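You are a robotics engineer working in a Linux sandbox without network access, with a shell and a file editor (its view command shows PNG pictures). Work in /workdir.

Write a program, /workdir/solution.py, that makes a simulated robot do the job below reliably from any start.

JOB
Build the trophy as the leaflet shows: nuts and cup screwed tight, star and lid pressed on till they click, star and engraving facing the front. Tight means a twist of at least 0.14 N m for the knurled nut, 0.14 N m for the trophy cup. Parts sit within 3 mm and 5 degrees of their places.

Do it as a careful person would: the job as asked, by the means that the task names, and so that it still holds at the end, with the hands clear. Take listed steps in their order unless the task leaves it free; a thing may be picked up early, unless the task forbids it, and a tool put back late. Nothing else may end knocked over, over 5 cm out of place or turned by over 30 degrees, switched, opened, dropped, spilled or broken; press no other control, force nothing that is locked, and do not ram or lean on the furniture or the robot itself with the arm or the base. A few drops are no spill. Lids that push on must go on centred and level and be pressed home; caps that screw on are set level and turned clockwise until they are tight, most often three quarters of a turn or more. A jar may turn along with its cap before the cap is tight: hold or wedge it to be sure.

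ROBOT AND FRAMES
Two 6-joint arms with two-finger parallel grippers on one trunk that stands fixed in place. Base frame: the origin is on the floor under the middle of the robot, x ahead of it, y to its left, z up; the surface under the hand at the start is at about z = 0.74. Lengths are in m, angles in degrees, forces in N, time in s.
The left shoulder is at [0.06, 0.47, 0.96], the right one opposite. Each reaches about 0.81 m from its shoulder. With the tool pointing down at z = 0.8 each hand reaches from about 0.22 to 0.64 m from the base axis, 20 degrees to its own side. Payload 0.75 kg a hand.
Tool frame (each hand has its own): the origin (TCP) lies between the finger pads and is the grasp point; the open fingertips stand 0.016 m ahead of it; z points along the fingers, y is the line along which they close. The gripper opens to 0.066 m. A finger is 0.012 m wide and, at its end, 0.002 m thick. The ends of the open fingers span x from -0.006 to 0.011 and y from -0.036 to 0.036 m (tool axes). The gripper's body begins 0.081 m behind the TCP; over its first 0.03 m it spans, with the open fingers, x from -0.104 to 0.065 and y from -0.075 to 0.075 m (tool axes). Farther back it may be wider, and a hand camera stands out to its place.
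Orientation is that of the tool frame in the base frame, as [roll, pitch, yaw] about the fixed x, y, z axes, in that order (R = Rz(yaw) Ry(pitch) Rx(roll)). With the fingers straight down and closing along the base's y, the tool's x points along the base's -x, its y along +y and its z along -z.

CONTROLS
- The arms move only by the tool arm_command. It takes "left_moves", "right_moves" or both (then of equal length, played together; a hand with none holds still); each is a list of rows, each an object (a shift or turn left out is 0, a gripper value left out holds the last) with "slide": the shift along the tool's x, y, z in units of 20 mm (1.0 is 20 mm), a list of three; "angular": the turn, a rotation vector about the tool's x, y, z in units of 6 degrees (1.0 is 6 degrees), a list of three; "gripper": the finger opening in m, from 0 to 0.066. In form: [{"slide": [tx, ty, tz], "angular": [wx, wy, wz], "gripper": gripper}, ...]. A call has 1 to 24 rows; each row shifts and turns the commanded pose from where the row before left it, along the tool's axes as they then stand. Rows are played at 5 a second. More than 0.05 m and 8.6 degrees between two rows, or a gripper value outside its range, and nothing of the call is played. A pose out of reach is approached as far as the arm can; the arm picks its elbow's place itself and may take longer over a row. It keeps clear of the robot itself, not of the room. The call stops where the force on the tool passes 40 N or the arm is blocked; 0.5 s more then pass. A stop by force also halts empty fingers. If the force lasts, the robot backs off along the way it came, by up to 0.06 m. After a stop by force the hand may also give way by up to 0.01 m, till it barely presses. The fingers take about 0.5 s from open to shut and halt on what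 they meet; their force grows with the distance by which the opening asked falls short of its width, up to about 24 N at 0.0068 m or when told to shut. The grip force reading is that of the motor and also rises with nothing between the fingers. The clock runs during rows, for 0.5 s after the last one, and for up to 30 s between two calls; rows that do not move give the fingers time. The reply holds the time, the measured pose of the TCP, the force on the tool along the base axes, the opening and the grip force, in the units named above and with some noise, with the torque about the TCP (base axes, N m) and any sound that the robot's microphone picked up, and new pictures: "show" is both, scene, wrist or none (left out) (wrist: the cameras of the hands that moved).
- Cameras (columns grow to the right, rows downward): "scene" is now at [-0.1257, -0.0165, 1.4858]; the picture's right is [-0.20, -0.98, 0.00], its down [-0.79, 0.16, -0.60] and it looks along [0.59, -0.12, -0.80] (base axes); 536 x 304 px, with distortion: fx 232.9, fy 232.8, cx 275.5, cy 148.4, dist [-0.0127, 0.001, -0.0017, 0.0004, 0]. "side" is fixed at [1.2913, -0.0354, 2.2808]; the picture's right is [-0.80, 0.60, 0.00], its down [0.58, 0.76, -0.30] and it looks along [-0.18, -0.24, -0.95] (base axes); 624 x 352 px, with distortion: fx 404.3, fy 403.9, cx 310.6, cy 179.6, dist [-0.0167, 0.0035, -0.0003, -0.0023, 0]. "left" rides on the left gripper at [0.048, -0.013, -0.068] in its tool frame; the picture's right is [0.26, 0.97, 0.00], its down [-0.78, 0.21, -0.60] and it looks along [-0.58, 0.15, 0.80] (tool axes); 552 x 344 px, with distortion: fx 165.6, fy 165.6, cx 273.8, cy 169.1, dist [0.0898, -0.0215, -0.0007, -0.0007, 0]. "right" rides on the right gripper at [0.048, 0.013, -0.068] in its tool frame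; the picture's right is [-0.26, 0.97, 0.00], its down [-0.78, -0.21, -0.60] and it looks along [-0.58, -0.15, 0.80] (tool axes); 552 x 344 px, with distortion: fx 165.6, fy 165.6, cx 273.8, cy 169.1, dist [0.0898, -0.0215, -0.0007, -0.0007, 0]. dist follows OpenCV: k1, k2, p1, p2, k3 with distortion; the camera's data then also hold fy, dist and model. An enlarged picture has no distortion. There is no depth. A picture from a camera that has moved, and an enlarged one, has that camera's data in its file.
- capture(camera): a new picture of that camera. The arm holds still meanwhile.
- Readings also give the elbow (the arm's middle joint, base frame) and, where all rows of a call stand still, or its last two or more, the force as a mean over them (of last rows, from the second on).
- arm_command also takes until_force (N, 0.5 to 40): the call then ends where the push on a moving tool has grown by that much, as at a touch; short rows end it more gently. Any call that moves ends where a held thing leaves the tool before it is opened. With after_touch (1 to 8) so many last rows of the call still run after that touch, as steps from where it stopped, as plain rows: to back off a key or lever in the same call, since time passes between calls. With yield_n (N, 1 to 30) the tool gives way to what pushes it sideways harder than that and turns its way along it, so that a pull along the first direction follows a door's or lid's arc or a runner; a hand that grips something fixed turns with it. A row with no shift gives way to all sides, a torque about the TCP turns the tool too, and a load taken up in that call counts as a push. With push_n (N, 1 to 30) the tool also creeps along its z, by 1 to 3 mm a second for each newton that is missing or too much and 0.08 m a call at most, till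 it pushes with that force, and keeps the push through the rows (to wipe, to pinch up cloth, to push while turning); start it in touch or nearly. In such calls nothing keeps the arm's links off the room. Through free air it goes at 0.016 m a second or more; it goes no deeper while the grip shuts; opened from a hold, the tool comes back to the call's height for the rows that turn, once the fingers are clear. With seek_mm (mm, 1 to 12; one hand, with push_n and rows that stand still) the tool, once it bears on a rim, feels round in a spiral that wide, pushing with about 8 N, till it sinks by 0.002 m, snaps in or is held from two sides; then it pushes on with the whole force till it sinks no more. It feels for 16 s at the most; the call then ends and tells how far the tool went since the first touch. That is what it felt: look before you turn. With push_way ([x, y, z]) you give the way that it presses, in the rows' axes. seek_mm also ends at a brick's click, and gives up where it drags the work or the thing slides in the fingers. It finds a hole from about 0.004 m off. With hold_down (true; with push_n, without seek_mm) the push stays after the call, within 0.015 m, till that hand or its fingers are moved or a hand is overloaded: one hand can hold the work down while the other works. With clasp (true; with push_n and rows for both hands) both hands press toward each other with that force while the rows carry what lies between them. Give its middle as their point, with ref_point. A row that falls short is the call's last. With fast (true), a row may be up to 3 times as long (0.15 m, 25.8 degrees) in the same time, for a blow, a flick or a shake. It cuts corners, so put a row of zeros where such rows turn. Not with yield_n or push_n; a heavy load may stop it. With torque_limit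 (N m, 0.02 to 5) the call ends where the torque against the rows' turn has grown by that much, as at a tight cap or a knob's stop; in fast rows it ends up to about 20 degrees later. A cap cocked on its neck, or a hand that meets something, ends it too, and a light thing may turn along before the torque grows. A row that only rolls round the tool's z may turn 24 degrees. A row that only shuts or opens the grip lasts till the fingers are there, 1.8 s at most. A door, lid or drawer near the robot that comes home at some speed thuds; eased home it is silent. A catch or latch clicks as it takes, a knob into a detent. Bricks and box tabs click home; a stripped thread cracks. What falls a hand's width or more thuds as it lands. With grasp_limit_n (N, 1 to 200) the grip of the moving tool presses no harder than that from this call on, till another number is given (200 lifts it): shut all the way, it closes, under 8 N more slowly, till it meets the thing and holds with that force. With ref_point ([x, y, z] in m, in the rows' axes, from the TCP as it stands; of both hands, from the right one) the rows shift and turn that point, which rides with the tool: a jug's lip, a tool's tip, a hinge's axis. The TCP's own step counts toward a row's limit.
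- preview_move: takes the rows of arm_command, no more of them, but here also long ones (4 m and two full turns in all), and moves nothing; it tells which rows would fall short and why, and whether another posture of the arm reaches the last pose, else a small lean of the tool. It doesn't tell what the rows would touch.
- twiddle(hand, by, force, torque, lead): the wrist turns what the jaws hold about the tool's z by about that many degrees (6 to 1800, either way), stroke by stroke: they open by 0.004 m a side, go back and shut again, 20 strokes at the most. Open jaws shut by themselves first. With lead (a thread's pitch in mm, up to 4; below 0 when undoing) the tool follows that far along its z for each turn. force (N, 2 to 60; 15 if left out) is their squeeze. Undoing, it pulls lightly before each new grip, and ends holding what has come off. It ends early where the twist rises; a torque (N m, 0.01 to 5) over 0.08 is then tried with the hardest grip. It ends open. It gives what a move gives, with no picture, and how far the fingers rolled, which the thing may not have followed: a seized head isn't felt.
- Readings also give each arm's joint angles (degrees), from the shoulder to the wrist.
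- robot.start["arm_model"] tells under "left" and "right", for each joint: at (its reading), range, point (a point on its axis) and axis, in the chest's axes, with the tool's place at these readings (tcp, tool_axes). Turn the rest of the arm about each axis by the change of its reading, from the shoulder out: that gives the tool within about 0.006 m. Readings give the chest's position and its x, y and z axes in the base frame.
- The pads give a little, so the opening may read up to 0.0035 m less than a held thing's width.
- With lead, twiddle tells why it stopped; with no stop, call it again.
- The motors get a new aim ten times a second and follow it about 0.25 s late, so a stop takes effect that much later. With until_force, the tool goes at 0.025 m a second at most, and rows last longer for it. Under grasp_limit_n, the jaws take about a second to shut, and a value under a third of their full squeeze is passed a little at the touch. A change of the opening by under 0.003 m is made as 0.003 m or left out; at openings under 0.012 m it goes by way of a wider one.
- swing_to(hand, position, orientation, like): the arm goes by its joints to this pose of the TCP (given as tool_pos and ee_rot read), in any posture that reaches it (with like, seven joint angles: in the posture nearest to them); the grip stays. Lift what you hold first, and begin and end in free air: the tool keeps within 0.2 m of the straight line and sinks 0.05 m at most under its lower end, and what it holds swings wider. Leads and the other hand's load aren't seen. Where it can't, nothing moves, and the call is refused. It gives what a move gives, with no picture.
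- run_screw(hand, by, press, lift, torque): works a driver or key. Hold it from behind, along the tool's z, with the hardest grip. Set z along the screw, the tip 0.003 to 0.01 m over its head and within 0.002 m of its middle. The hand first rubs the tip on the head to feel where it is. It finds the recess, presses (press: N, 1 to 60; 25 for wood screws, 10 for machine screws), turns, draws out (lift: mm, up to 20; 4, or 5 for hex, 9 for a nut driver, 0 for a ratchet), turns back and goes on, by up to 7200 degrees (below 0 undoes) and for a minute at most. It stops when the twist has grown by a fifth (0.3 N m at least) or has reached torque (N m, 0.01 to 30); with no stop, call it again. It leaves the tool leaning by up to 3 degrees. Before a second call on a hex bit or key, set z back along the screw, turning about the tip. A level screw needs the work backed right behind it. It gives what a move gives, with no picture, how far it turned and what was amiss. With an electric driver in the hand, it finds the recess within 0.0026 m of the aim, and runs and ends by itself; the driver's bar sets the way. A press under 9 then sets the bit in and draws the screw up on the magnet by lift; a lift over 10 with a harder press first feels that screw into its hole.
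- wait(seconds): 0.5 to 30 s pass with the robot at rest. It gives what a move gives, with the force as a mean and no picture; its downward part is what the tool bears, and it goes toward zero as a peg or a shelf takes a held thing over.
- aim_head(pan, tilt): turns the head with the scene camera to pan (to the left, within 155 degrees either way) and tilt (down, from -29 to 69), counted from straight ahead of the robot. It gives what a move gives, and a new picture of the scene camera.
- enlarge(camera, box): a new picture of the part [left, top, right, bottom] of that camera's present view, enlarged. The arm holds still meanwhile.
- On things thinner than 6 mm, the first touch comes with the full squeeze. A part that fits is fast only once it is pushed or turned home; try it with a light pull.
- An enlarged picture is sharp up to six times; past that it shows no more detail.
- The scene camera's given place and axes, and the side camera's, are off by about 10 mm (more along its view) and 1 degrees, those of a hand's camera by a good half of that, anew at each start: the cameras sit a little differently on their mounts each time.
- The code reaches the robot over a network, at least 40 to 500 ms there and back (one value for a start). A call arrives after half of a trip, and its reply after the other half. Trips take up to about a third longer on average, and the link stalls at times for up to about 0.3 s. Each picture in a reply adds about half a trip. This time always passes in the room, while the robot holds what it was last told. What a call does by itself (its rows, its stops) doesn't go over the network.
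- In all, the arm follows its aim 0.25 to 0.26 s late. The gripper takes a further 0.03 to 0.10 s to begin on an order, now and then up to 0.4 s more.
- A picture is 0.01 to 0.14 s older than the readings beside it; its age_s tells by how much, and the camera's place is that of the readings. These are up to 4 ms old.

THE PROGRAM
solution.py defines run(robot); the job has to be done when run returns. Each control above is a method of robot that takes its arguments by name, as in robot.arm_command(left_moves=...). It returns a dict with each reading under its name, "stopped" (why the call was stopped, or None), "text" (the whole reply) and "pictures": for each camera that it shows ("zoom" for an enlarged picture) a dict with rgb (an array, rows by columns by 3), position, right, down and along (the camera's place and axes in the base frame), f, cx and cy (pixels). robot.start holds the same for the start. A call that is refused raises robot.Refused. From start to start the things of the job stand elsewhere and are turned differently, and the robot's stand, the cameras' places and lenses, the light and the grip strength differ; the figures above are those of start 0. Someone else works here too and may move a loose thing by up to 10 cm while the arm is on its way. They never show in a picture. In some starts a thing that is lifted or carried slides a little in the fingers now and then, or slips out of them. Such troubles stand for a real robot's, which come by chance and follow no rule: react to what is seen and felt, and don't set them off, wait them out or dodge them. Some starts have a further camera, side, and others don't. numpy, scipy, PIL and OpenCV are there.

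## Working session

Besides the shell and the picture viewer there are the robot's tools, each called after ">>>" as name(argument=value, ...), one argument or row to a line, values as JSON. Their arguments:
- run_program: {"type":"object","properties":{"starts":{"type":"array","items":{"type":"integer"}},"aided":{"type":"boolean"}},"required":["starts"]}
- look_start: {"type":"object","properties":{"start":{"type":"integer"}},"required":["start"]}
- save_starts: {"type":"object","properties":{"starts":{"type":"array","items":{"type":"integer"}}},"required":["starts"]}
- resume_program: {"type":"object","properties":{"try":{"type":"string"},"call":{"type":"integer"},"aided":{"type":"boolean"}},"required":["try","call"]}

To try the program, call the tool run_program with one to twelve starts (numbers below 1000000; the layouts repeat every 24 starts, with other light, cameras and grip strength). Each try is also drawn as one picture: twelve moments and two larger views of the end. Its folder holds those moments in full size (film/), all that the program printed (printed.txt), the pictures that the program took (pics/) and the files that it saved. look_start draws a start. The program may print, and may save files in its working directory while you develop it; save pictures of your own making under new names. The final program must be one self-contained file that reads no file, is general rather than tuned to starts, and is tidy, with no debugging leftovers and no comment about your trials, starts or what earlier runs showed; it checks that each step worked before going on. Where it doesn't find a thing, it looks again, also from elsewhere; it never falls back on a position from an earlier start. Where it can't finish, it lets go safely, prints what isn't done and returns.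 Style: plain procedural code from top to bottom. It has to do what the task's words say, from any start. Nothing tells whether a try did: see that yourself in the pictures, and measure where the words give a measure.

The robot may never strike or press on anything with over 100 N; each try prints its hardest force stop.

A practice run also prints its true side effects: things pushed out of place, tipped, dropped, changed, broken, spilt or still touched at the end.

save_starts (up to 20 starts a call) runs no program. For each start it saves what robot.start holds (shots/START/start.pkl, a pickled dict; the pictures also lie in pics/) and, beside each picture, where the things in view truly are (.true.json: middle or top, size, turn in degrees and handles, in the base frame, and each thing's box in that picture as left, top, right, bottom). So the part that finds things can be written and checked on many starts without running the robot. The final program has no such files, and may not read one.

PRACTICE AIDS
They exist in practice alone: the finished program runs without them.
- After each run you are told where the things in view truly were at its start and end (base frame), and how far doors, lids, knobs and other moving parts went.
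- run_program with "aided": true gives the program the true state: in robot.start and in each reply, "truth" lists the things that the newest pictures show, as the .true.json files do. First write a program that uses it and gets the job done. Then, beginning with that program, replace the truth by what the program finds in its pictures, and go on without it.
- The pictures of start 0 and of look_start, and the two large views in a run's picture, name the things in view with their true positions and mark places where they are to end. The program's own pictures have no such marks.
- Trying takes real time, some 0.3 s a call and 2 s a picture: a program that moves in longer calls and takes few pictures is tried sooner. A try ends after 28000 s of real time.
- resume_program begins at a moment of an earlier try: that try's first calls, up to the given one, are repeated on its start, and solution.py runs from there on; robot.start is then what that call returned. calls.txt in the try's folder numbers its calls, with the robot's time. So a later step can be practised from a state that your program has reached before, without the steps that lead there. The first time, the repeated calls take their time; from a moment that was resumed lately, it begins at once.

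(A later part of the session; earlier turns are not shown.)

```bash
cd /workdir; cat src/a_head.py src/c_models.py src/f_arm.py src/g_motion.py
```

```text
"""Builds the trophy with two soft arms, steered by the head camera and the hand cameras.

The mat's printed grid is the ruler of the job: every picture is registered against it, which gives the true pose
of the camera and so of the hand. Parts are found and measured by fitting their outlines to the edges in pictures.
Poses are 4 x 4 matrices in the mat's frame: its origin is the middle of the mat's top, x points away from the robot.
"""
from itertools import product

import cv2
import numpy as np
from scipy.spatial import ConvexHull
from scipy.spatial.distance import cdist
from scipy.spatial.transform import Rotation

MM = 0.001
DEG = np.pi / 180
UP = np.array([0.0, 0.0, 1.0])
TABLE_HEIGHT = 0.740
TABLE_Z = -0.012
MAT_HALF = np.array([0.265, 0.430])
GRID = 0.050


# ---------------------------------------------------------------- the parts and the hand

def star_solid():
    radii = np.tile([20.3, 9.2], 5)
    angles = np.pi / 2 + np.arange(10) * np.pi / 5
    flat = prism(np.c_[radii * np.cos(angles), 40 + radii * np.sin(angles)], -3.3, 3.3, 1.5)
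    facing_x = pose(R=np.array([[0, 0, 1], [1, 0, 0], [0, 1, 0]]))
    return joined(lathe([(12.8, 0), (12.8, 11), (2.6, 16), (2.6, 32)], [(4.2, 0)]), placed(flat, facing_x))


def rod(x, y, low, high):
    return lathe([(2.5, low), (2.5, high)], at=(x, y, 0), sides=24)


SOLIDS = {
    'base': joined(block((-55, 55), (-85, 85), (3, 30)), block((-44.8, -33.2), (-45.6, 45.6), (30, 38)),
                   rod(14, -56, 30, 137.5), rod(14, 56, 30, 137.5), rod(14, 0, 30, 38)),
    'deck': joined(block((-26, 26), (-78, 78), (0, 14)), rod(0, 0, 14, 78)),
    'plate': joined(block((-2, 2), (-40, 40), (0, 32), 2.0)),
    'star': star_solid(),
    'foot': joined(lathe([(23, 0), (23, 7.5), (18.3, 12)], [(3.4, 12), (5.1, 0)])),
    'tall column': joined(lathe([(16.6, 0), (16.6, 70)], [(5, 0), (5, 70)])),
    'short column': joined(lathe([(12.8, 0), (12.8, 32)], [(5, 0), (5, 32)])),
    'nut': joined(lathe([(12.1, 0), (12.1, 13)], [(4.1, 0), (4.1, 13)])),
    'riser': joined(lathe([(18, 0), (18, 7.8), (14.2, 14)], [(3.4, 14), (5.1, 0)])),
    'collar': joined(lathe([(19, 0), (19, 8)], [(5.1, 0), (5.1, 8)])),
    'cup': joined(lathe([(16.8, 0), (7.6, 15), (7.6, 21), (17.3, 25.4), (22.8, 32.6), (27, 46.3), (27, 66)],
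                        [(23.4, 66), (4.1, 0)])),
    'lid': joined(lathe([(21.2, 0), (21.2, 5.7), (28, 5.7), (28, 8.6), (15.7, 15.9), (3.9, 18), (3.9, 21.2),
                         (7.9, 24.7), (7.9, 33.6), (4, 39)])),
}
ROUND = {'foot', 'tall column', 'short column', 'nut', 'riser', 'collar', 'cup', 'lid'}
REVERSIBLE = {'tall column', 'short column', 'nut', 'collar'}
DECK_REST = 0.008
BASE_TOP = 0.030
SUPPORTS = {'plate': joined(block((-11, 11), (-24, 24), (0, 7.5))),
            'deck': joined(block((-31, 31), (-43, -34), (-8, -0.5)), block((-31, 31), (34, 43), (-8, -0.5)))}
PITCH = 0.001


def hull_solid(*clouds):
    pieces = [convex_piece(np.array(c, float) * MM) for c in clouds]
    return joined({'pieces': pieces, 'edges': np.zeros((0, 13)), 'skin': np.vstack([p['corners'] for p in pieces])})


def slab(section, half):
    return [(x, y, z) for x, z in section for y in (-half, half)]


def finger_solid(side):
    """One finger in the tool's frame, with the inner face of its tip on the plane y = 0."""
    rings = [[(x, side * y, z) for x in (x0, x1) for y in (y0, y1)] for z, x0, x1, y0, y1 in FINGER_SECTIONS]
    return hull_solid(rings[0] + rings[1], rings[1] + rings[2] + rings[3] + rings[4])


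def hand_body(side):
    """Rail, drive, wrist, the housing on the back and the hand camera, which sits off to one side."""
    camera = [(x, side * 14 + y, z) for x, z in ((39, -80), (52, -66), (65, -80), (52, -94)) for y in (-14, 14)]
    return hull_solid(slab([(-23, -75), (21, -75), (21, -106), (-23, -106)], 76),
                      slab([(-39, -83), (31, -98), (31, -106), (28, -200), (-28, -200), (-39, -132)], 30),
                      slab([(-114, -115), (-103, -91), (-60, -109), (-38, -110), (-38, -132), (-73, -135)], 25),
                      camera, slab([(20, -80), (45, -78), (45, -90), (20, -92)], 20))


FINGER_SECTIONS = ((16, -1.9, 7.6, 0, 2.6), (-36, -20.5, 18.2, 5.2, 24.8), (-50, -27, 27, 5.2, 28),
                   (-59, -27, 27, 5.5, 28), (-76, -19, 19, 5.5, 28))
FINGERS = {side: finger_solid(side) for side in (1, -1)}
SIDE = {'left': 1, 'right': -1}
HAND_BODY = {hand: hand_body(-side) for hand, side in SIDE.items()}
FOREARM = hull_solid(slab([(-30, 25), (30, 25), (32, -280), (-32, -280)], 36))
OPEN = 0.066


def fingers_at(tool, opening):
    return [(FINGERS[side], tool @ pose([0, side * opening / 2, 0])) for side in (1, -1)]


def finger_rows(opening, eye):
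    """The straight edges of the fingertips that show well from the eye, in the tool's frame."""
    rows = []
    for side in (1, -1):
        tip, root = ((np.array([[x0, y0, z], [x1, y0, z], [x1, y1, z]]) * MM + [0, opening / 2, 0]) * [1, side, 1]
                     for z, x0, x1, y0, y1 in FINGER_SECTIONS[:2])
        root = tip + 0.68 * (root - tip)
        lines = [(tip[1], root[1]), (tip[2], root[2])]
        if side * np.cross(tip[1] - tip[0], root[0] - tip[0]) @ (eye - tip[0]) < 0:
            lines = [(tip[0], tip[1]), (tip[0], root[0]), (tip[2], root[2])]
        rows += [np.r_[p, unit(b - a), 0] for a, b in lines for p in along(a, b, 1.2 * MM)[1:-1]]
    return np.array(rows)


# ---------------------------------------------------------------- the arm's geometry
# Joints are counted so that both arms are alike: swing, shoulder, elbow, forearm roll, wrist, tool roll.

def arm_geometry(start, hand):
    model = start['arm_model'][hand]
    points, used = np.array(model['point']), [0, 1, 3, 4, 5, 6]
    signs = np.array([-1, 1, 1, -1, 1, -1]) if hand == 'left' else np.ones(6)
    upper = points[3] - points[1]
    return {'hand': hand, 'shoulder': points[1] + np.array(start['chest position']), 'signs': signs,
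            'upper': np.linalg.norm(upper), 'fore': np.linalg.norm(points[5] - points[3]),
            'tool': np.linalg.norm(np.array(model['tcp']) - points[5]),
            'crook': np.arcsin(upper[:2] @ unit(points[5, :2] - points[1, :2]) / np.linalg.norm(upper))
            - model['at'][1] * DEG,
            'limits': np.sort(np.array(model['range'])[used] * signs[:, None] * DEG, axis=1)}


def forward(arm, q):
    """The tool's pose at these joint angles, and a point on each joint's axis with the axis."""
    swung = spin(2, q[0])
    elbow = arm['shoulder'] + swung @ spin(1, q[1] + arm['crook']) @ UP * arm['upper']
    forearm = swung @ spin(1, q[1] + q[2]) @ spin(2, q[3])
    wrist = elbow + forearm[:, 2] * arm['fore']
    R = forearm @ spin(1, q[4]) @ spin(2, q[5])
    points = np.array([arm['shoulder'], arm['shoulder'], elbow, wrist, wrist, wrist])
    axes = np.array([UP, swung[:, 1], swung[:, 1], forearm[:, 2], forearm[:, 1], R[:, 2]])
    return pose(wrist + R[:, 2] * arm['tool'], R), points, axes


def solve_joints(arm, tools, flipped=False):
    """Joint angles for tool poses, elbow up, and by how much each wrist lies inside the arm's full stretch."""
    R = tools[..., :3, :3]
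    wrist = tools[..., :3, 3] - R[..., :, 2] * arm['tool'] - arm['shoulder']
    swing, out = np.arctan2(wrist[..., 1], wrist[..., 0]), np.hypot(wrist[..., 0], wrist[..., 1])
    a, b, c = arm['upper'], arm['fore'], np.linalg.norm(wrist, axis=-1)
    bend = np.arccos(np.clip((c * c - a * a - b * b) / (2 * a * b), -1, 1))
    upper = np.arctan2(out, wrist[..., 2]) - np.arctan2(b * np.sin(bend), a + b * np.cos(bend))
    rest = np.swapaxes(spin(2, swing) @ spin(1, upper + bend), -1, -2) @ R
    way = -1 if flipped else 1
    joints = [swing, upper - arm['crook'], bend + arm['crook'], np.arctan2(way * rest[..., 1, 2], way * rest[..., 0, 2]),
              way * np.arccos(rest[..., 2, 2].clip(-1, 1)), np.arctan2(way * rest[..., 2, 1], -way * rest[..., 2, 0])]
    return np.stack(joints, -1), a + b - c


def read_tool(reading, hand):
    angles = np.array(reading[hand + '_ee_rot'], float)
    return pose(reading[hand + '_tool_pos'], Rotation.from_euler('xyz', angles, degrees=True).as_matrix())


def new_arm(start, hand):
    """An arm with its readings, its aim, its friction, and the errors of its readings as far as they are known."""
    arm, tool, camera = arm_geometry(start, hand), read_tool(start, hand), make_view(start['pictures'][hand])
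    q = solve_joints(arm, tool)[0]
    arm.update(q=q, aim=q, width=start[hand + '_grip_width'], held=None, parked=False, stop='', trim=np.zeros((2, 6)),
               lens={key: camera[key] for key in ('f', 'centre', 'size')},
               given_mount=inverse(tool) @ camera['T'], mount=inverse(tool) @ camera['T'],
               offsets=np.zeros(6), tip=np.eye(4), stand=pose([-0.68, 0, TABLE_Z - TABLE_HEIGHT]),
               doubt=np.diag(np.r_[np.array([0.6, 0.8, 1, 2, 2, 2.5, 0.3, 0.3, 1.0, 0.6, 0.6, 0.6]) * DEG,
                                   np.array([10, 10, 3, 1.5, 1.5, 1.5]) * MM] ** 2))
    return arm


def tool_at(arm, q):
    """Where the tool truly is when the joints read q."""
    return arm['stand'] @ forward(arm, q + arm['offsets'])[0] @ arm['tip']


def tool_now(arm):
    return tool_at(arm, arm['q'])


def joints_for(arm, tools):
    return solve_joints(arm, inverse(arm['stand']) @ tools @ inverse(arm['tip']))[0] - arm['offsets']


def joint_slopes(arm, q, point):
    """How the point, which rides with the tool, shifts and turns with each joint."""
    _, points, axes = forward(arm, q + arm['offsets'])
    axes = axes @ arm['stand'][:3, :3].T
    return np.vstack([np.cross(axes, point - apply(arm['stand'], points)).T, axes.T])


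def error_slopes(arm):
    """How the tool moves with the errors: joint offsets, turns of the stand and of the tip, shifts of both."""
    tool, none = tool_now(arm), np.zeros((3, 3))
    lever = np.cross(np.eye(3), tool[:3, 3] - apply(arm['stand'], arm['shoulder'])).T
    return np.hstack([joint_slopes(arm, arm['q'], tool[:3, 3]),
                      np.block([[lever, none, np.eye(3), tool[:3, :3]], [np.eye(3), tool[:3, :3], none, none]])])


def learn_errors(arm, tool, covariance):
    """Takes in a measured pose of the tool, whose covariance includes what was known before (a Kalman step)."""
    slopes = error_slopes(arm)
    expected = slopes @ arm['doubt'] @ slopes.T
    gain = arm['doubt'] @ slopes.T @ np.linalg.inv(expected)
    news = np.linalg.inv(covariance) - np.linalg.inv(expected)
    news = np.linalg.solve(np.eye(6) + news @ spread(0.3 * MM, 0.08 * DEG), news)
    arm['doubt'] = arm['doubt'] + gain @ (np.linalg.inv(np.linalg.inv(expected) + news) - expected) @ gain.T
    for _ in range(3):
        step = gain @ difference(tool, tool_now(arm))
        arm['offsets'] = arm['offsets'] + step[:6]
        arm['stand'] = nudged(arm['stand'], np.r_[step[12:15], step[6:9]], apply(arm['stand'], arm['shoulder']))
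        arm['tip'] = arm['tip'] @ pose(step[15:], turn(step[9:12]))


# ---------------------------------------------------------------- moving
# Each joint trails its aim: it sags under the arm's weight, and friction holds it back whichever way it goes.
# The aims run ahead by that much, and moves that touch nothing trim the estimate.

SAG = np.array([0.30, 0.18, 0.12, 0.70, 0.45, 2.0]) * DEG
GIVE = np.array([0.29, 0.29, 0.19, 0.80, 0.45, 2.0]) * DEG
FRICTION = np.array([0.12, 0.42, 0.35, 0.12, 0.22, 0.10]) * DEG
LEAST_STEP = np.array([0.03, 0.05, 0.06, 0.10, 0.08, 0.15]) * DEG


def lags(arm, q):
    """The aim less the angle for each joint, as it moves backward (first row) and forward (second row)."""
    tool, points, axes = forward(arm, q)
    middles = np.array([points[1:3].mean(0), points[2:4].mean(0), points[3] + 0.075 * tool[:3, 2]])
    weights = np.array([7.8, 7.4, 8.3]) * (np.arange(6)[:, None] <= [1, 2, 5])
    load = np.einsum('jm,jmk,jk->j', weights, np.cross(UP, middles - points[:, None]), axes)
    band = FRICTION + np.eye(6)[1] * 0.09 * DEG * abs(load[1])
    return np.array([-band, band]) - SAG * load + arm['trim']


def joint_steps(arm, corners, pace, swing=7 * DEG):
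    """Joint angles along a line through the corners, so close that the tool moves by the pace at the most."""
    path = []
    for a, b in zip(corners, corners[1:]):
        tools = [forward(arm, a + (b - a) * share)[0] for share in np.linspace(0, 1, 9)]
        moves = np.array([difference(after, before) for before, after in zip(tools, tools[1:])])
        count = 8 * max(np.linalg.norm(moves[:, :3], axis=1).max() / pace,
                        np.linalg.norm(moves[:, 3:], axis=1).max() / swing, np.abs(b - a).max() / (16 * swing))
        path += [a + (b - a) * share for share in np.linspace(0, 1, int(count) + 2)[1:]]
    return path


def listen(job, reply):
    job['clicks'] += any(sound in str(reply.get('heard')) for sound in ('snap', 'click'))
    return reply


def take_reading(job, arm, reply):
    hand = arm['hand']
    arm['q'], arm['width'] = solve_joints(arm, read_tool(reply, hand))[0], reply[hand + '_grip_width']
    arm['wrench'] = np.r_[reply[hand + '_ft_force'], reply[hand + '_ft_torque']]
    listen(job, reply)


def reset_aim(job, arm):
    """Gives the motors a known aim, at which the arm stays where it is."""
    arm['aim'] = arm['q'] + lags(arm, arm['q']).mean(0)
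    tool, like = forward(arm, arm['aim'])[0], np.insert(arm['aim'] * arm['signs'], 2, 0) / DEG
    angles = Rotation.from_matrix(tool[:3, :3]).as_euler('xyz', degrees=True)
    try:
        take_reading(job, arm, job['robot'].swing_to(hand=arm['hand'], position=tool[:3, 3].tolist(),
                                                     orientation=angles.tolist(), like=like.tolist()))
    except job['robot'].Refused:
        arm['aim'] = arm['q']


def rows_to(arm, aims, speed=1.0):
    """The rows that take the joints' aims through these; a speed over 1 needs a fast call."""
    aims = [arm['aim']] + joint_steps(arm, [arm['aim']] + aims, 0.047 * speed, 8.3 * DEG * speed)
    tools = [forward(arm, aim)[0] for aim in aims]
    steps = [inverse(before) @ after for before, after in zip(tools, tools[1:])]
    arm['aim'], arm['parked'] = aims[-1], False
    return [{'slide': (step[:3, 3] / 0.02).tolist(), 'angular': (rotvec(step[:3, :3]) / (6 * DEG)).tolist()}
            for step in steps]


def play(job, arm, rows, **options):
    """Sends the rows; tells whether they were played to their end."""
    for first in range(0, len(rows), 24):
        try:
            reply = job['robot'].arm_command(**{arm['hand'] + '_moves': rows[first:first + 24]}, **options)
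            take_reading(job, arm, reply)
            arm['stop'] = reply['stopped'] or ('out of reach' if 'out of reach' in reply['text'] else '')
        except job['robot'].Refused as refusal:
            arm['stop'] = 'refused: %s' % refusal
        if arm['stop']:
            reset_aim(job, arm)
            return False
    return True


def set_grip(job, arm, opening):
    play(job, arm, [{'gripper': float(opening)}])
    return arm['width']


def aims_along(arm, start, path, push=np.zeros(6)):
    """The aims with which the joints go through the path and push with these torques; their last angles and ways."""
    wanted, ways, aim, aims = start, np.zeros(6), arm['aim'], []
    for q, torques in zip(path, np.broadcast_to(push, (len(path), 6))):
        moving = np.abs(q - wanted) > LEAST_STEP
        wanted, ways = np.where(moving, q, wanted), np.where(moving, np.sign(q - wanted), ways)
        back, ahead = lags(arm, wanted)
        inset = np.minimum((ahead - back) / 2, 0.4 * DEG)
        leads = np.where(ways == 0, np.sign(torques), ways)
        aim = np.select([leads < 0, leads > 0], [wanted + back, wanted + ahead],
                        np.clip(aim, wanted + back + inset, wanted + ahead - inset))
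        aims.append(aim + GIVE * torques)
    return aims, wanted, ways


def learn_lags(arm, wanted, ways):
    shares = np.array([np.select([ways == way, ways == -way], [0.6, 0.3]) for way in (-1, 1)])
    arm['trim'] = (arm['trim'] + shares * (wanted - arm['q'])).clip(-0.7 * DEG, 0.7 * DEG)


def follow(job, arm, path, opening=None, free=True, push=np.zeros(6), **options):
    """Takes the joints through the path, setting the opening as it begins; free says that nothing is touched."""
    aims, wanted, ways = aims_along(arm, arm['q'], path, push)
    rows = rows_to(arm, aims)
    if opening is not None:
        rows[0]['gripper'] = float(opening)
    played = play(job, arm, rows, **options)
    if played and free:
        learn_lags(arm, wanted, ways)
    return played


def eased(start, path):
    """The path with its last step slowed down and a moment of rest after it."""
    last = ([start] + path)[-2]
    return path[:-1] + [last + (path[-1] - last) * share for share in (0.65, 0.9, 1, 1)]


def glide(job, arm, tool, pace=8 * MM, free=True, opening=None):
    """Moves the tool along a straight line."""
    start = tool_now(arm)
    count = int(np.linalg.norm(difference(tool, start) * np.r_[1, 1, 1, 0.15, 0.15, 0.15]) / pace) + 1
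    path = [joints_for(arm, between(start, tool, share)) for share in np.linspace(0, 1, count + 1)[1:]]
    return follow(job, arm, eased(arm['q'], path), opening, free)


def miss_at(arm, tool, spot):
    """What is still missing to the tool's pose, as a shift of the spot (given in the tool's frame) and a turn."""
    return difference(tool @ pose(spot), tool_now(arm) @ pose(spot))


def steer(job, arm, tool, spot, tolerances, free=True, push=np.zeros(6)):
    """One short step toward the pose. Shoulder and elbow, which stick, are left at rest if the others can do it."""
    slopes = joint_slopes(arm, arm['q'], apply(tool_now(arm), spot))
    scaled, miss, options = slopes / tolerances[:, None], miss_at(arm, tool, spot) / tolerances, []
    for shoulder, elbow in product((0, 1), (0, 1)):
        used = scaled * [1, shoulder, elbow, 1, 1, 1]
        step = np.linalg.solve(used.T @ used + np.eye(6) / (6 * DEG) ** 2, used.T @ miss)
        options.append((np.sum((used @ step - miss) ** 2) + 0.6 * shoulder + elbow, step))
    q = arm['q'] + min(options, key=lambda option: option[0])[1]
    return follow(job, arm, [q, q], None, free, slopes.T @ push)


def tolerance(level, height, angle):
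    return np.array([level * MM, level * MM, height * MM, angle * DEG, angle * DEG, angle * DEG])


def settle(job, arm, tool, spot, tolerances, tries=6, free=True):
    """Steers the tool to the pose by its readings; tells whether the spot and the turn came within the tolerances."""
    for _ in range(tries):
        if np.all(np.abs(miss_at(arm, tool, spot)) < tolerances):
            return True
        if np.abs(miss_at(arm, tool, spot)[:3]).max() > 0.03 or not steer(job, arm, tool, spot, tolerances, free):
            return False
    return np.all(np.abs(miss_at(arm, tool, spot)) < tolerances)
```

```bash
cd /workdir; cat src/j_hands.py src/k_job.py
```

```text
# ---------------------------------------------------------------- handling

def travel(job, arm, end, opening=None):
    """Takes the arm to these joint angles by a clear way, setting the opening as it goes."""
    corners = route(job, arm, end, max(arm['width'], opening or 0))
    if corners is None:
        return False
    arm['trim'] = arm['trim'] / 2
    return follow(job, arm, eased(arm['q'], joint_steps(arm, corners, 0.036)) + [end], opening)


def park(job, arm):
    if not arm['parked']:
        rest = pose([0.28, 0.52 * SIDE[arm['hand']], 1.05], np.diag([-1, 1, -1]))
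        arm['parked'] = travel(job, arm, solve_joints(arm, rest)[0])
    return arm['parked']


def go_to(job, arm, tool, opening=None):
    """Parks the other arm and takes this one to the pose."""
    q = joints_for(arm, tool)
    return (joint_room(q) > -3 * DEG and all(park(job, other) for other in job['arms'] if other is not arm)
            and travel(job, arm, q, opening))


def approach(job, arm, part, grip, opening):
    """Comes to the part and measures it from close by; tells whether the hand stands ready to go in."""
    for _ in range(3):
        if not go_to(job, arm, backed(part['T'] @ grip), opening):
            return False
        if not locate(job, look(job, arm, [corners_of(part, 0.045)]), part):
            part['state'] = 'lost'
            take_in(job, hand_view(job, arm, corners_of(part, 0.1)), [part])
            if part['state'] == 'lost':
                job['blanks'].append((SOLIDS[part['name']], part['T']))
            return False
        if not has_room(job, arm, part['T'] @ grip, opening, part):
            return False
        if np.linalg.norm(difference(backed(part['T'] @ grip), tool_now(arm)) * np.r_[1, 1, 1, 0.1, 0.1, 0.1]) < 0.008:
            break
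    return True


def go_in(job, arm, tool):
    """Takes the open fingers from the backed pose round the part."""
    glide(job, arm, backed(tool, 12 * MM))
    settle(job, arm, backed(tool, 12 * MM), PAD, tolerance(1.2, 1.5, 1.5), 3)
    glide(job, arm, tool, 4 * MM, False)
    settle(job, arm, tool, PAD, tolerance(1.3, 1.3, 2), 3, False)


def take_hold(job, move):
    """Goes in from the backed pose and shuts the fingers on the part; backs out again if they miss it."""
    arm, part, tool = move['arm'], move['part'], move['part']['T'] @ move['grip']
    go_in(job, arm, tool)
    off = inverse(tool_now(arm) @ pose(PAD)) @ tool @ pose(PAD)
    part['width'] = set_grip(job, arm, 0)
    if not -6 * MM < part['width'] - move['width'] < 2 * MM or part['width'] < MM:
        set_grip(job, arm, move['opening'])
        glide(job, arm, backed(tool))
        return False
    squared = pose(PAD + off[:3, 3] * [1, 0, 1], turn(rotvec(off[:3, :3]) * [0, 1, 0])) @ pose(-PAD)
    part['in hand'], part['state'], arm['held'] = squared @ inverse(move['grip']), 'held', part
    return True


def pick(job, move):
    """Takes the part and lifts it; tells whether it is in the hand, where it then counts as turned the way it goes."""
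    arm, part = move['arm'], move['part']
    if not approach(job, arm, part, move['grip'], move['opening']):
        return False
    if not take_hold(job, move):
        part['state'] = 'lost'
        return False
    part['in hand'] = part['in hand'] @ inverse(move['turn'])
    part['T'], move['grip'] = part['T'] @ inverse(move['turn']), move['turn'] @ move['grip']
    move['origin'] = part['T']
    glide(job, arm, shifted(tool_now(arm), LIFT * UP))
    return still_held(job, arm)


def still_held(job, arm):
    part = arm['held']
    if part and arm['width'] < min(part['width'] / 2, 5 * MM):
        arm['held'], part['state'], part['T'] = None, 'lost', tool_now(arm) @ part['in hand']
    return arm['held'] is not None


def let_go(job, arm, T, state):
    """Opens the fingers and draws the hand back from the part, which now rests at pose T."""
    part, tool = arm['held'], tool_now(arm)
    part['T'], part['state'], arm['held'] = T, state, None
    follow(job, arm, [arm['q']], free=False)
    set_grip(job, arm, wider(part['width'] + 2 * MM))
    glide(job, arm, backed(tool))


def carry(job, arm, T):
    """Carries the held part to pose T; tells whether it got there and is still in the hand."""
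    return go_to(job, arm, T @ inverse(arm['held']['in hand'])) and still_held(job, arm)


def height_over(arm, seat):
    """How far the held part is above its seat, which is a pose of the tool."""
    return -miss_at(arm, seat, arm['held']['spot'])[2]


def bear_down(job, arm, seat, force, offset=np.zeros(3)):
    """Pushes the held part straight down, at the height where it is, and steers it over the seat."""
    tool = shifted(seat, offset + height_over(arm, seat) * UP)
    steer(job, arm, tool, arm['held']['spot'], tolerance(0.7, 1.5, 1.3), False, np.r_[-force * UP, 0, 0, 0])
    return height_over(arm, seat)


def lower(job, arm, seat):
    """Lowers the held part to its seat, centres it just above and lets it bear lightly; gives the height left."""
    spot = arm['held']['spot']
    if height_over(arm, seat) > 8 * MM:
        glide(job, arm, shifted(seat, 4 * MM * UP), 5 * MM, False)
    settle(job, arm, shifted(seat, 2.5 * MM * UP), spot, tolerance(0.9, 2, 1.3), 4, False)
    steer(job, arm, seat, spot, tolerance(0.6, 1, 1.3), False)
    return bear_down(job, arm, seat, 2) if height_over(arm, seat) > 0.7 * MM else height_over(arm, seat)


def seat_for(arm, T):
    """The pose of the tool that puts the held part at pose T; the part's lowest point is the spot to steer."""
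    part = arm['held']
    corners = apply(T, SOLIDS[part['name']]['corners'])
    lowest = corners[corners[:, 2] < corners[:, 2].min() + 0.5 * MM].mean(0)
    part['spot'] = apply(part['in hand'] @ inverse(T), lowest)
    return T @ inverse(part['in hand'])


def set_down(job, arm, T):
    """Sets the held part down at pose T; tells whether it did."""
    part = arm['held']
    if not carry(job, arm, shifted(T, LIFT * UP)):
        return False
    part['T'] = tool_now(arm) @ part['in hand']
    measure_held(job, arm, look(job, arm, [np.vstack([corners_of(part, 0.01), corners_of(dict(part, T=T), 0.03)])]))
    lower(job, arm, seat_for(arm, T))
    let_go(job, arm, T, 'loose')
    return True


def aim_at(job, arm, goal):
    """Looks at the held part over its place; gives the pose of the tool in which the part would sit there."""
    part, support = arm['held'], goal['support']
    part['T'] = tool_now(arm) @ part['in hand']
    close = np.vstack([corners_of(part, 6 * MM), goal_pose(goal)[:3, 3] + (goal['entry'] - 0.015) * UP])
    views = look(job, arm, [np.vstack([close, corners_of(job['base'], 0.03)]), close])
    if not measure_held(job, arm, views[1:]):
        return None
    if support is not job['base']:
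        solid, others = SOLIDS[support['name']], bodies_of(job, support) + held_body(arm)
        reach, tries = (0.7 * MM, 0) if views[0]['sure'] and support['name'] == 'deck' else (2 * MM, 600)
        fit = fit_solid(views, solid, support['T'], spread([reach, reach, 0.5 * reach], 0.3 * DEG), others, tries)
        if fit['share'] < 0.5:
            return None
        support['T'] = fit['T']
    return seat_for(arm, goal_pose(goal))


def enter(job, arm, seat, entry):
    """Lowers the part from just over the mouth, a little aside each time that it lands on the rim, till it is in."""
    spot = arm['held']['spot']
    for k in range(6):
        aside = 0.9 * MM * k ** 0.5 * np.array([np.cos(2.4 * k), np.sin(2.4 * k), 0])
        if k:
            steer(job, arm, shifted(seat, aside + (entry + 3 * MM) * UP), spot, tolerance(0.6, 1.5, 1.3), False)
        settle(job, arm, shifted(seat, aside + (entry + 3 * MM) * UP), spot, tolerance(0.8, 1.5, 1.2), 4)
        for depth in np.array([1, 4, 5.5]) * MM:
            steer(job, arm, shifted(seat, aside + (entry - depth) * UP), spot, tolerance(0.6, 1.2, 1.3), False)
            if height_over(arm, seat) < entry - 2.6 * MM:
                return True
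    return False


def press(job, arm, seat):
    """Pushes harder and harder till the part clicks home; tells whether it did."""
    clicks = job['clicks']
    for force in (8, 16, 21, 26, 30, 34):
        height = bear_down(job, arm, seat, force)
        aside = np.linalg.norm(miss_at(arm, seat, arm['held']['spot'])[:2])
        if job['clicks'] > clicks or arm['stop'] or abs(arm['wrench'][2]) > 33 or aside > 4 * MM or height < -5 * MM:
            break
    return job['clicks'] > clicks


def thread_on(job, arm, goal):
    """Brings the held part over its place and lowers it till it has entered; gives the tool's pose at the seat."""
    over = (goal['entry'] + 12 * MM) * UP
    if not carry(job, arm, shifted(goal_pose(goal), over)):
        return None
    for attempt in range(8):
        seat = aim_at(job, arm, goal)
        if not still_held(job, arm):
            return None
        if seat is None:
            follow_trophy(job, 1.2 * MM)
            seat = seat_for(arm, goal_pose(goal))
        elif not has_room(job, arm, seat, arm['width']):
            return None
        elif np.linalg.norm(miss_at(arm, seat, arm['held']['spot']) * np.r_[1, 1, 0, 0.08, 0.08, 0.08]) < 6 * MM:
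            if enter(job, arm, seat, goal['entry']):
                return seat
        if not still_held(job, arm):
            return None
        glide(job, arm, shifted(seat, over + attempt % 3 * 2 * MM * UP), 5 * MM)
    return None


def arc(arm, tool, axis, angle, pace):
    """Joint angles that take the tool clockwise round the upright axis through the point, gently at both ends."""
    speeds = np.r_[0.6, np.ones(int(angle / pace)), 0.6]
    angles = angle * np.r_[0, np.cumsum(speeds)] / speeds.sum()
    return [joints_for(arm, nudged(tool, np.r_[0, 0, 0, -turned * UP], axis)) for turned in angles]


def pushes(arm, path, point, force):
    """The joints' torques with which the point pushes down along the path."""
    return np.array([joint_slopes(arm, q, point).T @ np.r_[-force * UP, 0, 0, 0] for q in path])


def twist(job, arm, axis, angle, force, pace=7 * DEG, **options):
    """Turns the gripped part clockwise while pushing it down; tells whether the turn went to its end."""
    path = arc(arm, tool_now(arm), axis, angle, pace)[1:]
    return follow(job, arm, path, None, False, pushes(arm, path, axis, force), **options)


def swing_back(job, stroke, T, rows, angle):
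    """After these rows, which end so far round the part at pose T, opens the fingers and swings briskly back."""
    arm = stroke['arm']
    path = arc(arm, T @ stroke['grip'], T[:3, 3], angle, 21 * DEG)[::-1]
    aims, wanted, ways = aims_along(arm, path[0], eased(path[0], path[1:])[:-1])
    rows = rows + [{'gripper': min(stroke['width'] + 10 * MM, OPEN)}] + rows_to(arm, aims, 3)
    if play(job, arm, rows, fast=True):
        learn_lags(arm, wanted, ways)
    else:
        set_grip(job, arm, wider(stroke['width']))
        glide(job, arm, T @ stroke['grip'])


def quick_stroke(job, stroke, T):
    """From open fingers round the part at pose T: grips it lightly, turns it clockwise, opens and swings back."""
    arm, axis = stroke['arm'], T[:3, 3]
    path = arc(arm, T @ stroke['grip'], axis, stroke['angle'], stroke['pace'])[1:]
    aims = aims_along(arm, arm['q'], path, pushes(arm, path, axis, stroke['push']))[0]
    swing_back(job, stroke, T, [{'gripper': stroke['light']}] + rows_to(arm, aims, 3), stroke['angle'])


def firm_stroke(job, stroke, T, limit=0.2, last=8):
    """A slow stroke that ends where the twist reaches its limit; tells whether it did.

    The stop lets the hand spring back, so a last short twist follows it."""
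    arm, tool, axis = stroke['arm'], T @ stroke['grip'], T[:3, 3]
    settle(job, arm, tool, PAD, tolerance(1.1, 1.5, 2), 2)
    set_grip(job, arm, stroke['firm'])
    twist(job, arm, axis, stroke['angle'], 2, torque_limit=limit)
    tight = 'torque' in arm['stop']
    if tight and last:
        twist(job, arm, axis, last * DEG, 2, 3 * DEG)
    swing_back(job, stroke, T, [], max(difference(tool, tool_now(arm))[5], 0))
    return tight


# ---------------------------------------------------------------- the job
# The leaflet's steps: part, what it goes on, its places there (mm), how far above them it enters (mm), its finish.

STEPS = [('star', 'base', [(14, 0, 30)], 8, 'press'),
         ('foot', 'base', [(14, -56, 30), (14, 56, 30)], 107.5, 'rest'),
         ('tall column', 'base', [(14, -56, 42), (14, 56, 42)], 95.5, 'rest'),
         ('plate', 'base', [(-40.5, 0, 30)], 8, 'rest'),
         ('deck', 'base', [(14, 0, 112)], 25.5, 'rest'),
         ('nut', 'base', [(14, -56, 126), (14, 56, 126)], 11.5, 'screw'),
         ('riser', 'deck', [(0, 0, 14)], 64, 'rest'),
         ('short column', 'deck', [(0, 0, 28)], 50, 'rest'),
         ('collar', 'deck', [(0, 0, 60)], 18, 'rest'),
         ('cup', 'deck', [(0, 0, 68)], 10.8, 'screw'),
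         ('lid', 'cup', [(0, 0, 60.3)], 7.2, 'press')]


def new_job(robot):
    names = ['base'] + [name for name, _, places, _, _ in STEPS for _ in places]
    parts = [{'name': name, 'state': 'lost', 'T': None} for name in names]
    goals = [{'name': name, 'support': parts[names.index(support)], 'offset': pose(np.array(place) * MM),
              'entry': entry * MM, 'finish': finish, 'move': None, 'done': False}
             for name, support, places, entry, finish in STEPS for place in places]
    return {'robot': robot, 'arms': [new_arm(robot.start, hand) for hand in SIDE], 'parts': parts, 'base': parts[0],
            'goals': goals, 'fixtures': [], 'blanks': [], 'clicks': 0}


def parts_that_are(job, state, name=None):
    return [part for part in job['parts'] if part['state'] == state and name in (None, part['name'])]


def survey(job):
    """Looks over the table with the head camera and notes where the loose parts are."""
    for arm in job['arms']:
        park(job, arm)
    view = survey_view(job)
    if view is None:
        return
    if job['base']['state'] == 'lost':
        leaflet = find_leaflet(view)
        job['fixtures'] = [(leaflet, np.eye(4))] if leaflet else []
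    if job['base']['state'] == 'placed':
        follow_trophy(job, 1.2 * MM)
    take_in(job, view, parts_that_are(job, 'loose') + parts_that_are(job, 'lost'))


def leaning(position, heading, lean):
    return pose(position, spin(2, heading * DEG) @ spin(1, -lean * DEG) @ np.diag([-1, 1, -1]))


def search(job, name):
    """Looks for a lost part with the head and then with the hands' cameras, over the mat and round the trophy."""
    survey(job)
    job['blanks'] = []
    for arm, (x, y, heading) in product(job['arms'], ((-0.30, 0.10, -10), (-0.16, 0.16, -60), (-0.22, 0.30, 10))):
        side = SIDE[arm['hand']]
        if not parts_that_are(job, 'loose', name) and go_to(job, arm, leaning([x, side * y, 0.2], side * heading, 10), OPEN):
            ahead = apply(tool_now(arm), list(product((-0.3, 0.05), (-0.15, 0.15), [0.2])))
            take_in(job, hand_view(job, arm, ahead), parts_that_are(job, 'lost', name))


def calibrate(job, arm):
    """Measures the hand camera's mount and the errors of the arm's readings; gives the views of the base."""
    base, side, views = job['base'], SIDE[arm['hand']], []
    for x, y, z, heading, lean in ((-0.14, 0.15, 0.21, -35, 15), (-0.09, 0.17, 0.17, -70, 30), (-0.17, 0.10, 0.16, -10, 25)):
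        if go_to(job, arm, leaning(base['T'][:3, 3] + [x, side * y, z], side * heading, lean)):
            if 'measured' not in arm and measure_mount(job, arm):
                arm['measured'] = True
            set_grip(job, arm, OPEN)
            if not views:
                look(job, arm, [corners_of(base, 0.15)],
                     [(SOLIDS[part['name']], part['T']) for part in parts_that_are(job, 'loose')])
            views += [view for view in look(job, arm, [corners_of(base, 0.06)], []) if view['sure']]
    return views if 'measured' in arm else []


def prepare(job):
    """Finds the parts, calibrates both arms and measures the base; tells whether all that worked."""
    base = job['base']
    survey(job)
    if base['state'] == 'lost':
        return False
    base['T'] = upright(shifted(base['T'], -base['T'][2, 3] * UP))
    from_head, views = base_from_head(job), [calibrate(job, arm) for arm in job['arms']]
    if not all(views):
        return False
    fit = fit_solid(views[0] + views[1], SOLIDS['base'], base['T'], on_the_level(2 * MM, DEG), bodies_of(job, base), 500)
    if fit['share'] < 0.5:
        return False
    base['T'], base['state'] = upright(fit['T']), 'placed'
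    if from_head is not None:
        for key in ('T', 'correction'):
            job['head'][key] = base['T'] @ inverse(upright(from_head)) @ job['head'][key]
    job['fixtures'] += [(SUPPORTS[part['name']], nearest_rest(part['name'], part['T']))
                        for part in parts_that_are(job, 'loose') if part['name'] in SUPPORTS]
    return True


def screw(job, goal):
    """Turns the part down its thread, stroke by stroke, till the twist reaches its limit; tells whether it did."""
    part = goal['move']['part']
    stroke = plan_stroke(job, part)
    if stroke is None or not go_to(job, stroke['arm'], backed(part['T'] @ stroke['grip']), wider(stroke['width'])):
        return False
    arm, tight = stroke['arm'], False
    heights = [height_on_place(job, hand_view(job, arm, corners_of(part, 0.02)), goal, part)]
    if heights[-1] is None:
        return False
    go_in(job, arm, part['T'] @ stroke['grip'])
    while heights[-1] is not None and not tight and len(heights) < 30:
        stalled = len(heights) > 2 and heights[-3] - heights[-1] < 0.15 * MM
        if heights[-1] > stroke['near'] and not stalled:
            for _ in range(int(np.clip((heights[-1] - stroke['near']) / PITCH * 2 * np.pi / stroke['angle'], 1, 6))):
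                quick_stroke(job, stroke, part['T'])
            follow_trophy(job, 1.2 * MM)
        else:
            tight = firm_stroke(job, stroke, part['T'])
        heights.append(height_on_place(job, snapshot(job, arm, corners_of(part, 0.02)), goal, part))
    glide(job, arm, backed(tool_now(arm)), opening=wider(stroke['width']))
    return tight and heights[-1] is not None and heights[-1] < 2.2 * MM


def send_home(job, goal, seat):
    """Takes the held part, which has entered, the rest of its way, lets it go and looks at it."""
    arm, part = goal['move']['arm'], goal['move']['part']
    if goal['finish'] == 'screw':
        for force in (3, 4):
            bear_down(job, arm, seat, force)
        twist(job, arm, goal_pose(goal)[:3, 3], 50 * DEG, 3)
    felt = {'press': press, 'rest': lambda *args: lower(*args) < 2 * MM, 'screw': lambda *args: False}[goal['finish']](job, arm, seat)
    let_go(job, arm, shifted(goal_pose(goal), max(height_over(arm, seat), 0) * UP), 'placed')
    judge(job, goal, felt)


def judge(job, goal, felt):
    """Decides from what was felt and what is seen whether the part is home, has to be worked on, or is gone."""
    part = goal['move']['part']
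    height = height_on_place(job, hand_view(job, goal['move']['arm'], corners_of(part, 0.02)), goal, part)
    if height is None and not felt:
        part['state'], goal['move'] = 'lost', None
    elif goal['finish'] == 'rest':
        goal['done'] = height is None or height < 3 * MM
    else:
        goal['done'] = felt
    if goal['done']:
        part['T'] = shifted(part['T'], (goal_pose(goal) - part['T'])[2, 3] * UP)


def finish(job, goal):
    """Works on a part that is on its place but not yet home."""
    move = goal['move']
    arm, part = move['arm'], move['part']
    if goal['finish'] == 'screw':
        goal['done'] = screw(job, goal)
        if goal['done']:
            part['T'] = shifted(part['T'], (goal_pose(goal) - part['T'])[2, 3] * UP)
    elif go_to(job, arm, backed(part['T'] @ move['grip']), move['opening']):
        view = hand_view(job, arm, corners_of(part, 0.02))
        if height_on_place(job, view, goal, part) is not None and take_hold(job, move):
            send_home(job, goal, seat_for(arm, shifted(part['T'], (goal_pose(goal) - part['T'])[2, 3] * UP)))
        else:
            judge(job, goal, False)


def carry_out(job, move):
    """Picks a part and takes it to its place or to a spot for a better grip; tells whether that went as planned."""
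    arm, part, goal = move['arm'], move['part'], move['goal']
    if not pick(job, move):
        return False
    if goal is None and set_down(job, arm, move['rest']):
        return True
    if goal is not None:
        follow_trophy(job, 1.2 * MM)
        seat = thread_on(job, arm, goal)
        if seat is not None:
            goal['move'] = move
            send_home(job, goal, seat)
            return goal['move'] is not None
        if not arm['held'] and np.linalg.norm((part['T'] - goal_pose(goal))[:2, 3]) < 0.02:
            goal['move'], part['T'], part['state'] = move, goal_pose(goal), 'placed'
            set_grip(job, arm, move['opening'])
            judge(job, goal, False)
    if arm['held']:
        put_back(job, move)
    return False


def put_back(job, move):
    """Returns the held part to where it was taken from, or else lets it go just over the mat."""
    arm, part = move['arm'], move['part']
    if not set_down(job, arm, move['origin']) and arm['held']:
        set_down(job, arm, move['origin'])


def build(job, name):
    """Brings the parts of this name home; tells whether they all are."""
    goals = [goal for goal in job['goals'] if goal['name'] == name]
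    for _ in range(8 + 5 * len(goals)):
        waiting = [goal for goal in goals if not goal['done']]
        begun, parts = [goal for goal in waiting if goal['move']], parts_that_are(job, 'loose', name)
        if not waiting or any(arm['held'] for arm in job['arms']):
            break
        if begun:
            finish(job, begun[0])
        elif not parts:
            search(job, name)
        else:
            move = plan_move(job, parts, waiting)
            if move is None or not carry_out(job, move):
                survey(job)
    return all(goal['done'] for goal in goals)


def run(robot):
    job = new_job(robot)
    for arm in job['arms']:
        reset_aim(job, arm)
    if any(prepare(job) for _ in range(3)):
        for name, *_ in STEPS:
            if not build(job, name):
                break
    for arm in job['arms']:
        park(job, arm)
    missing = [goal['name'] for goal in job['goals'] if not goal['done']]
    print('Not done: ' + ', '.join(missing) if missing else 'The trophy is built.')
```

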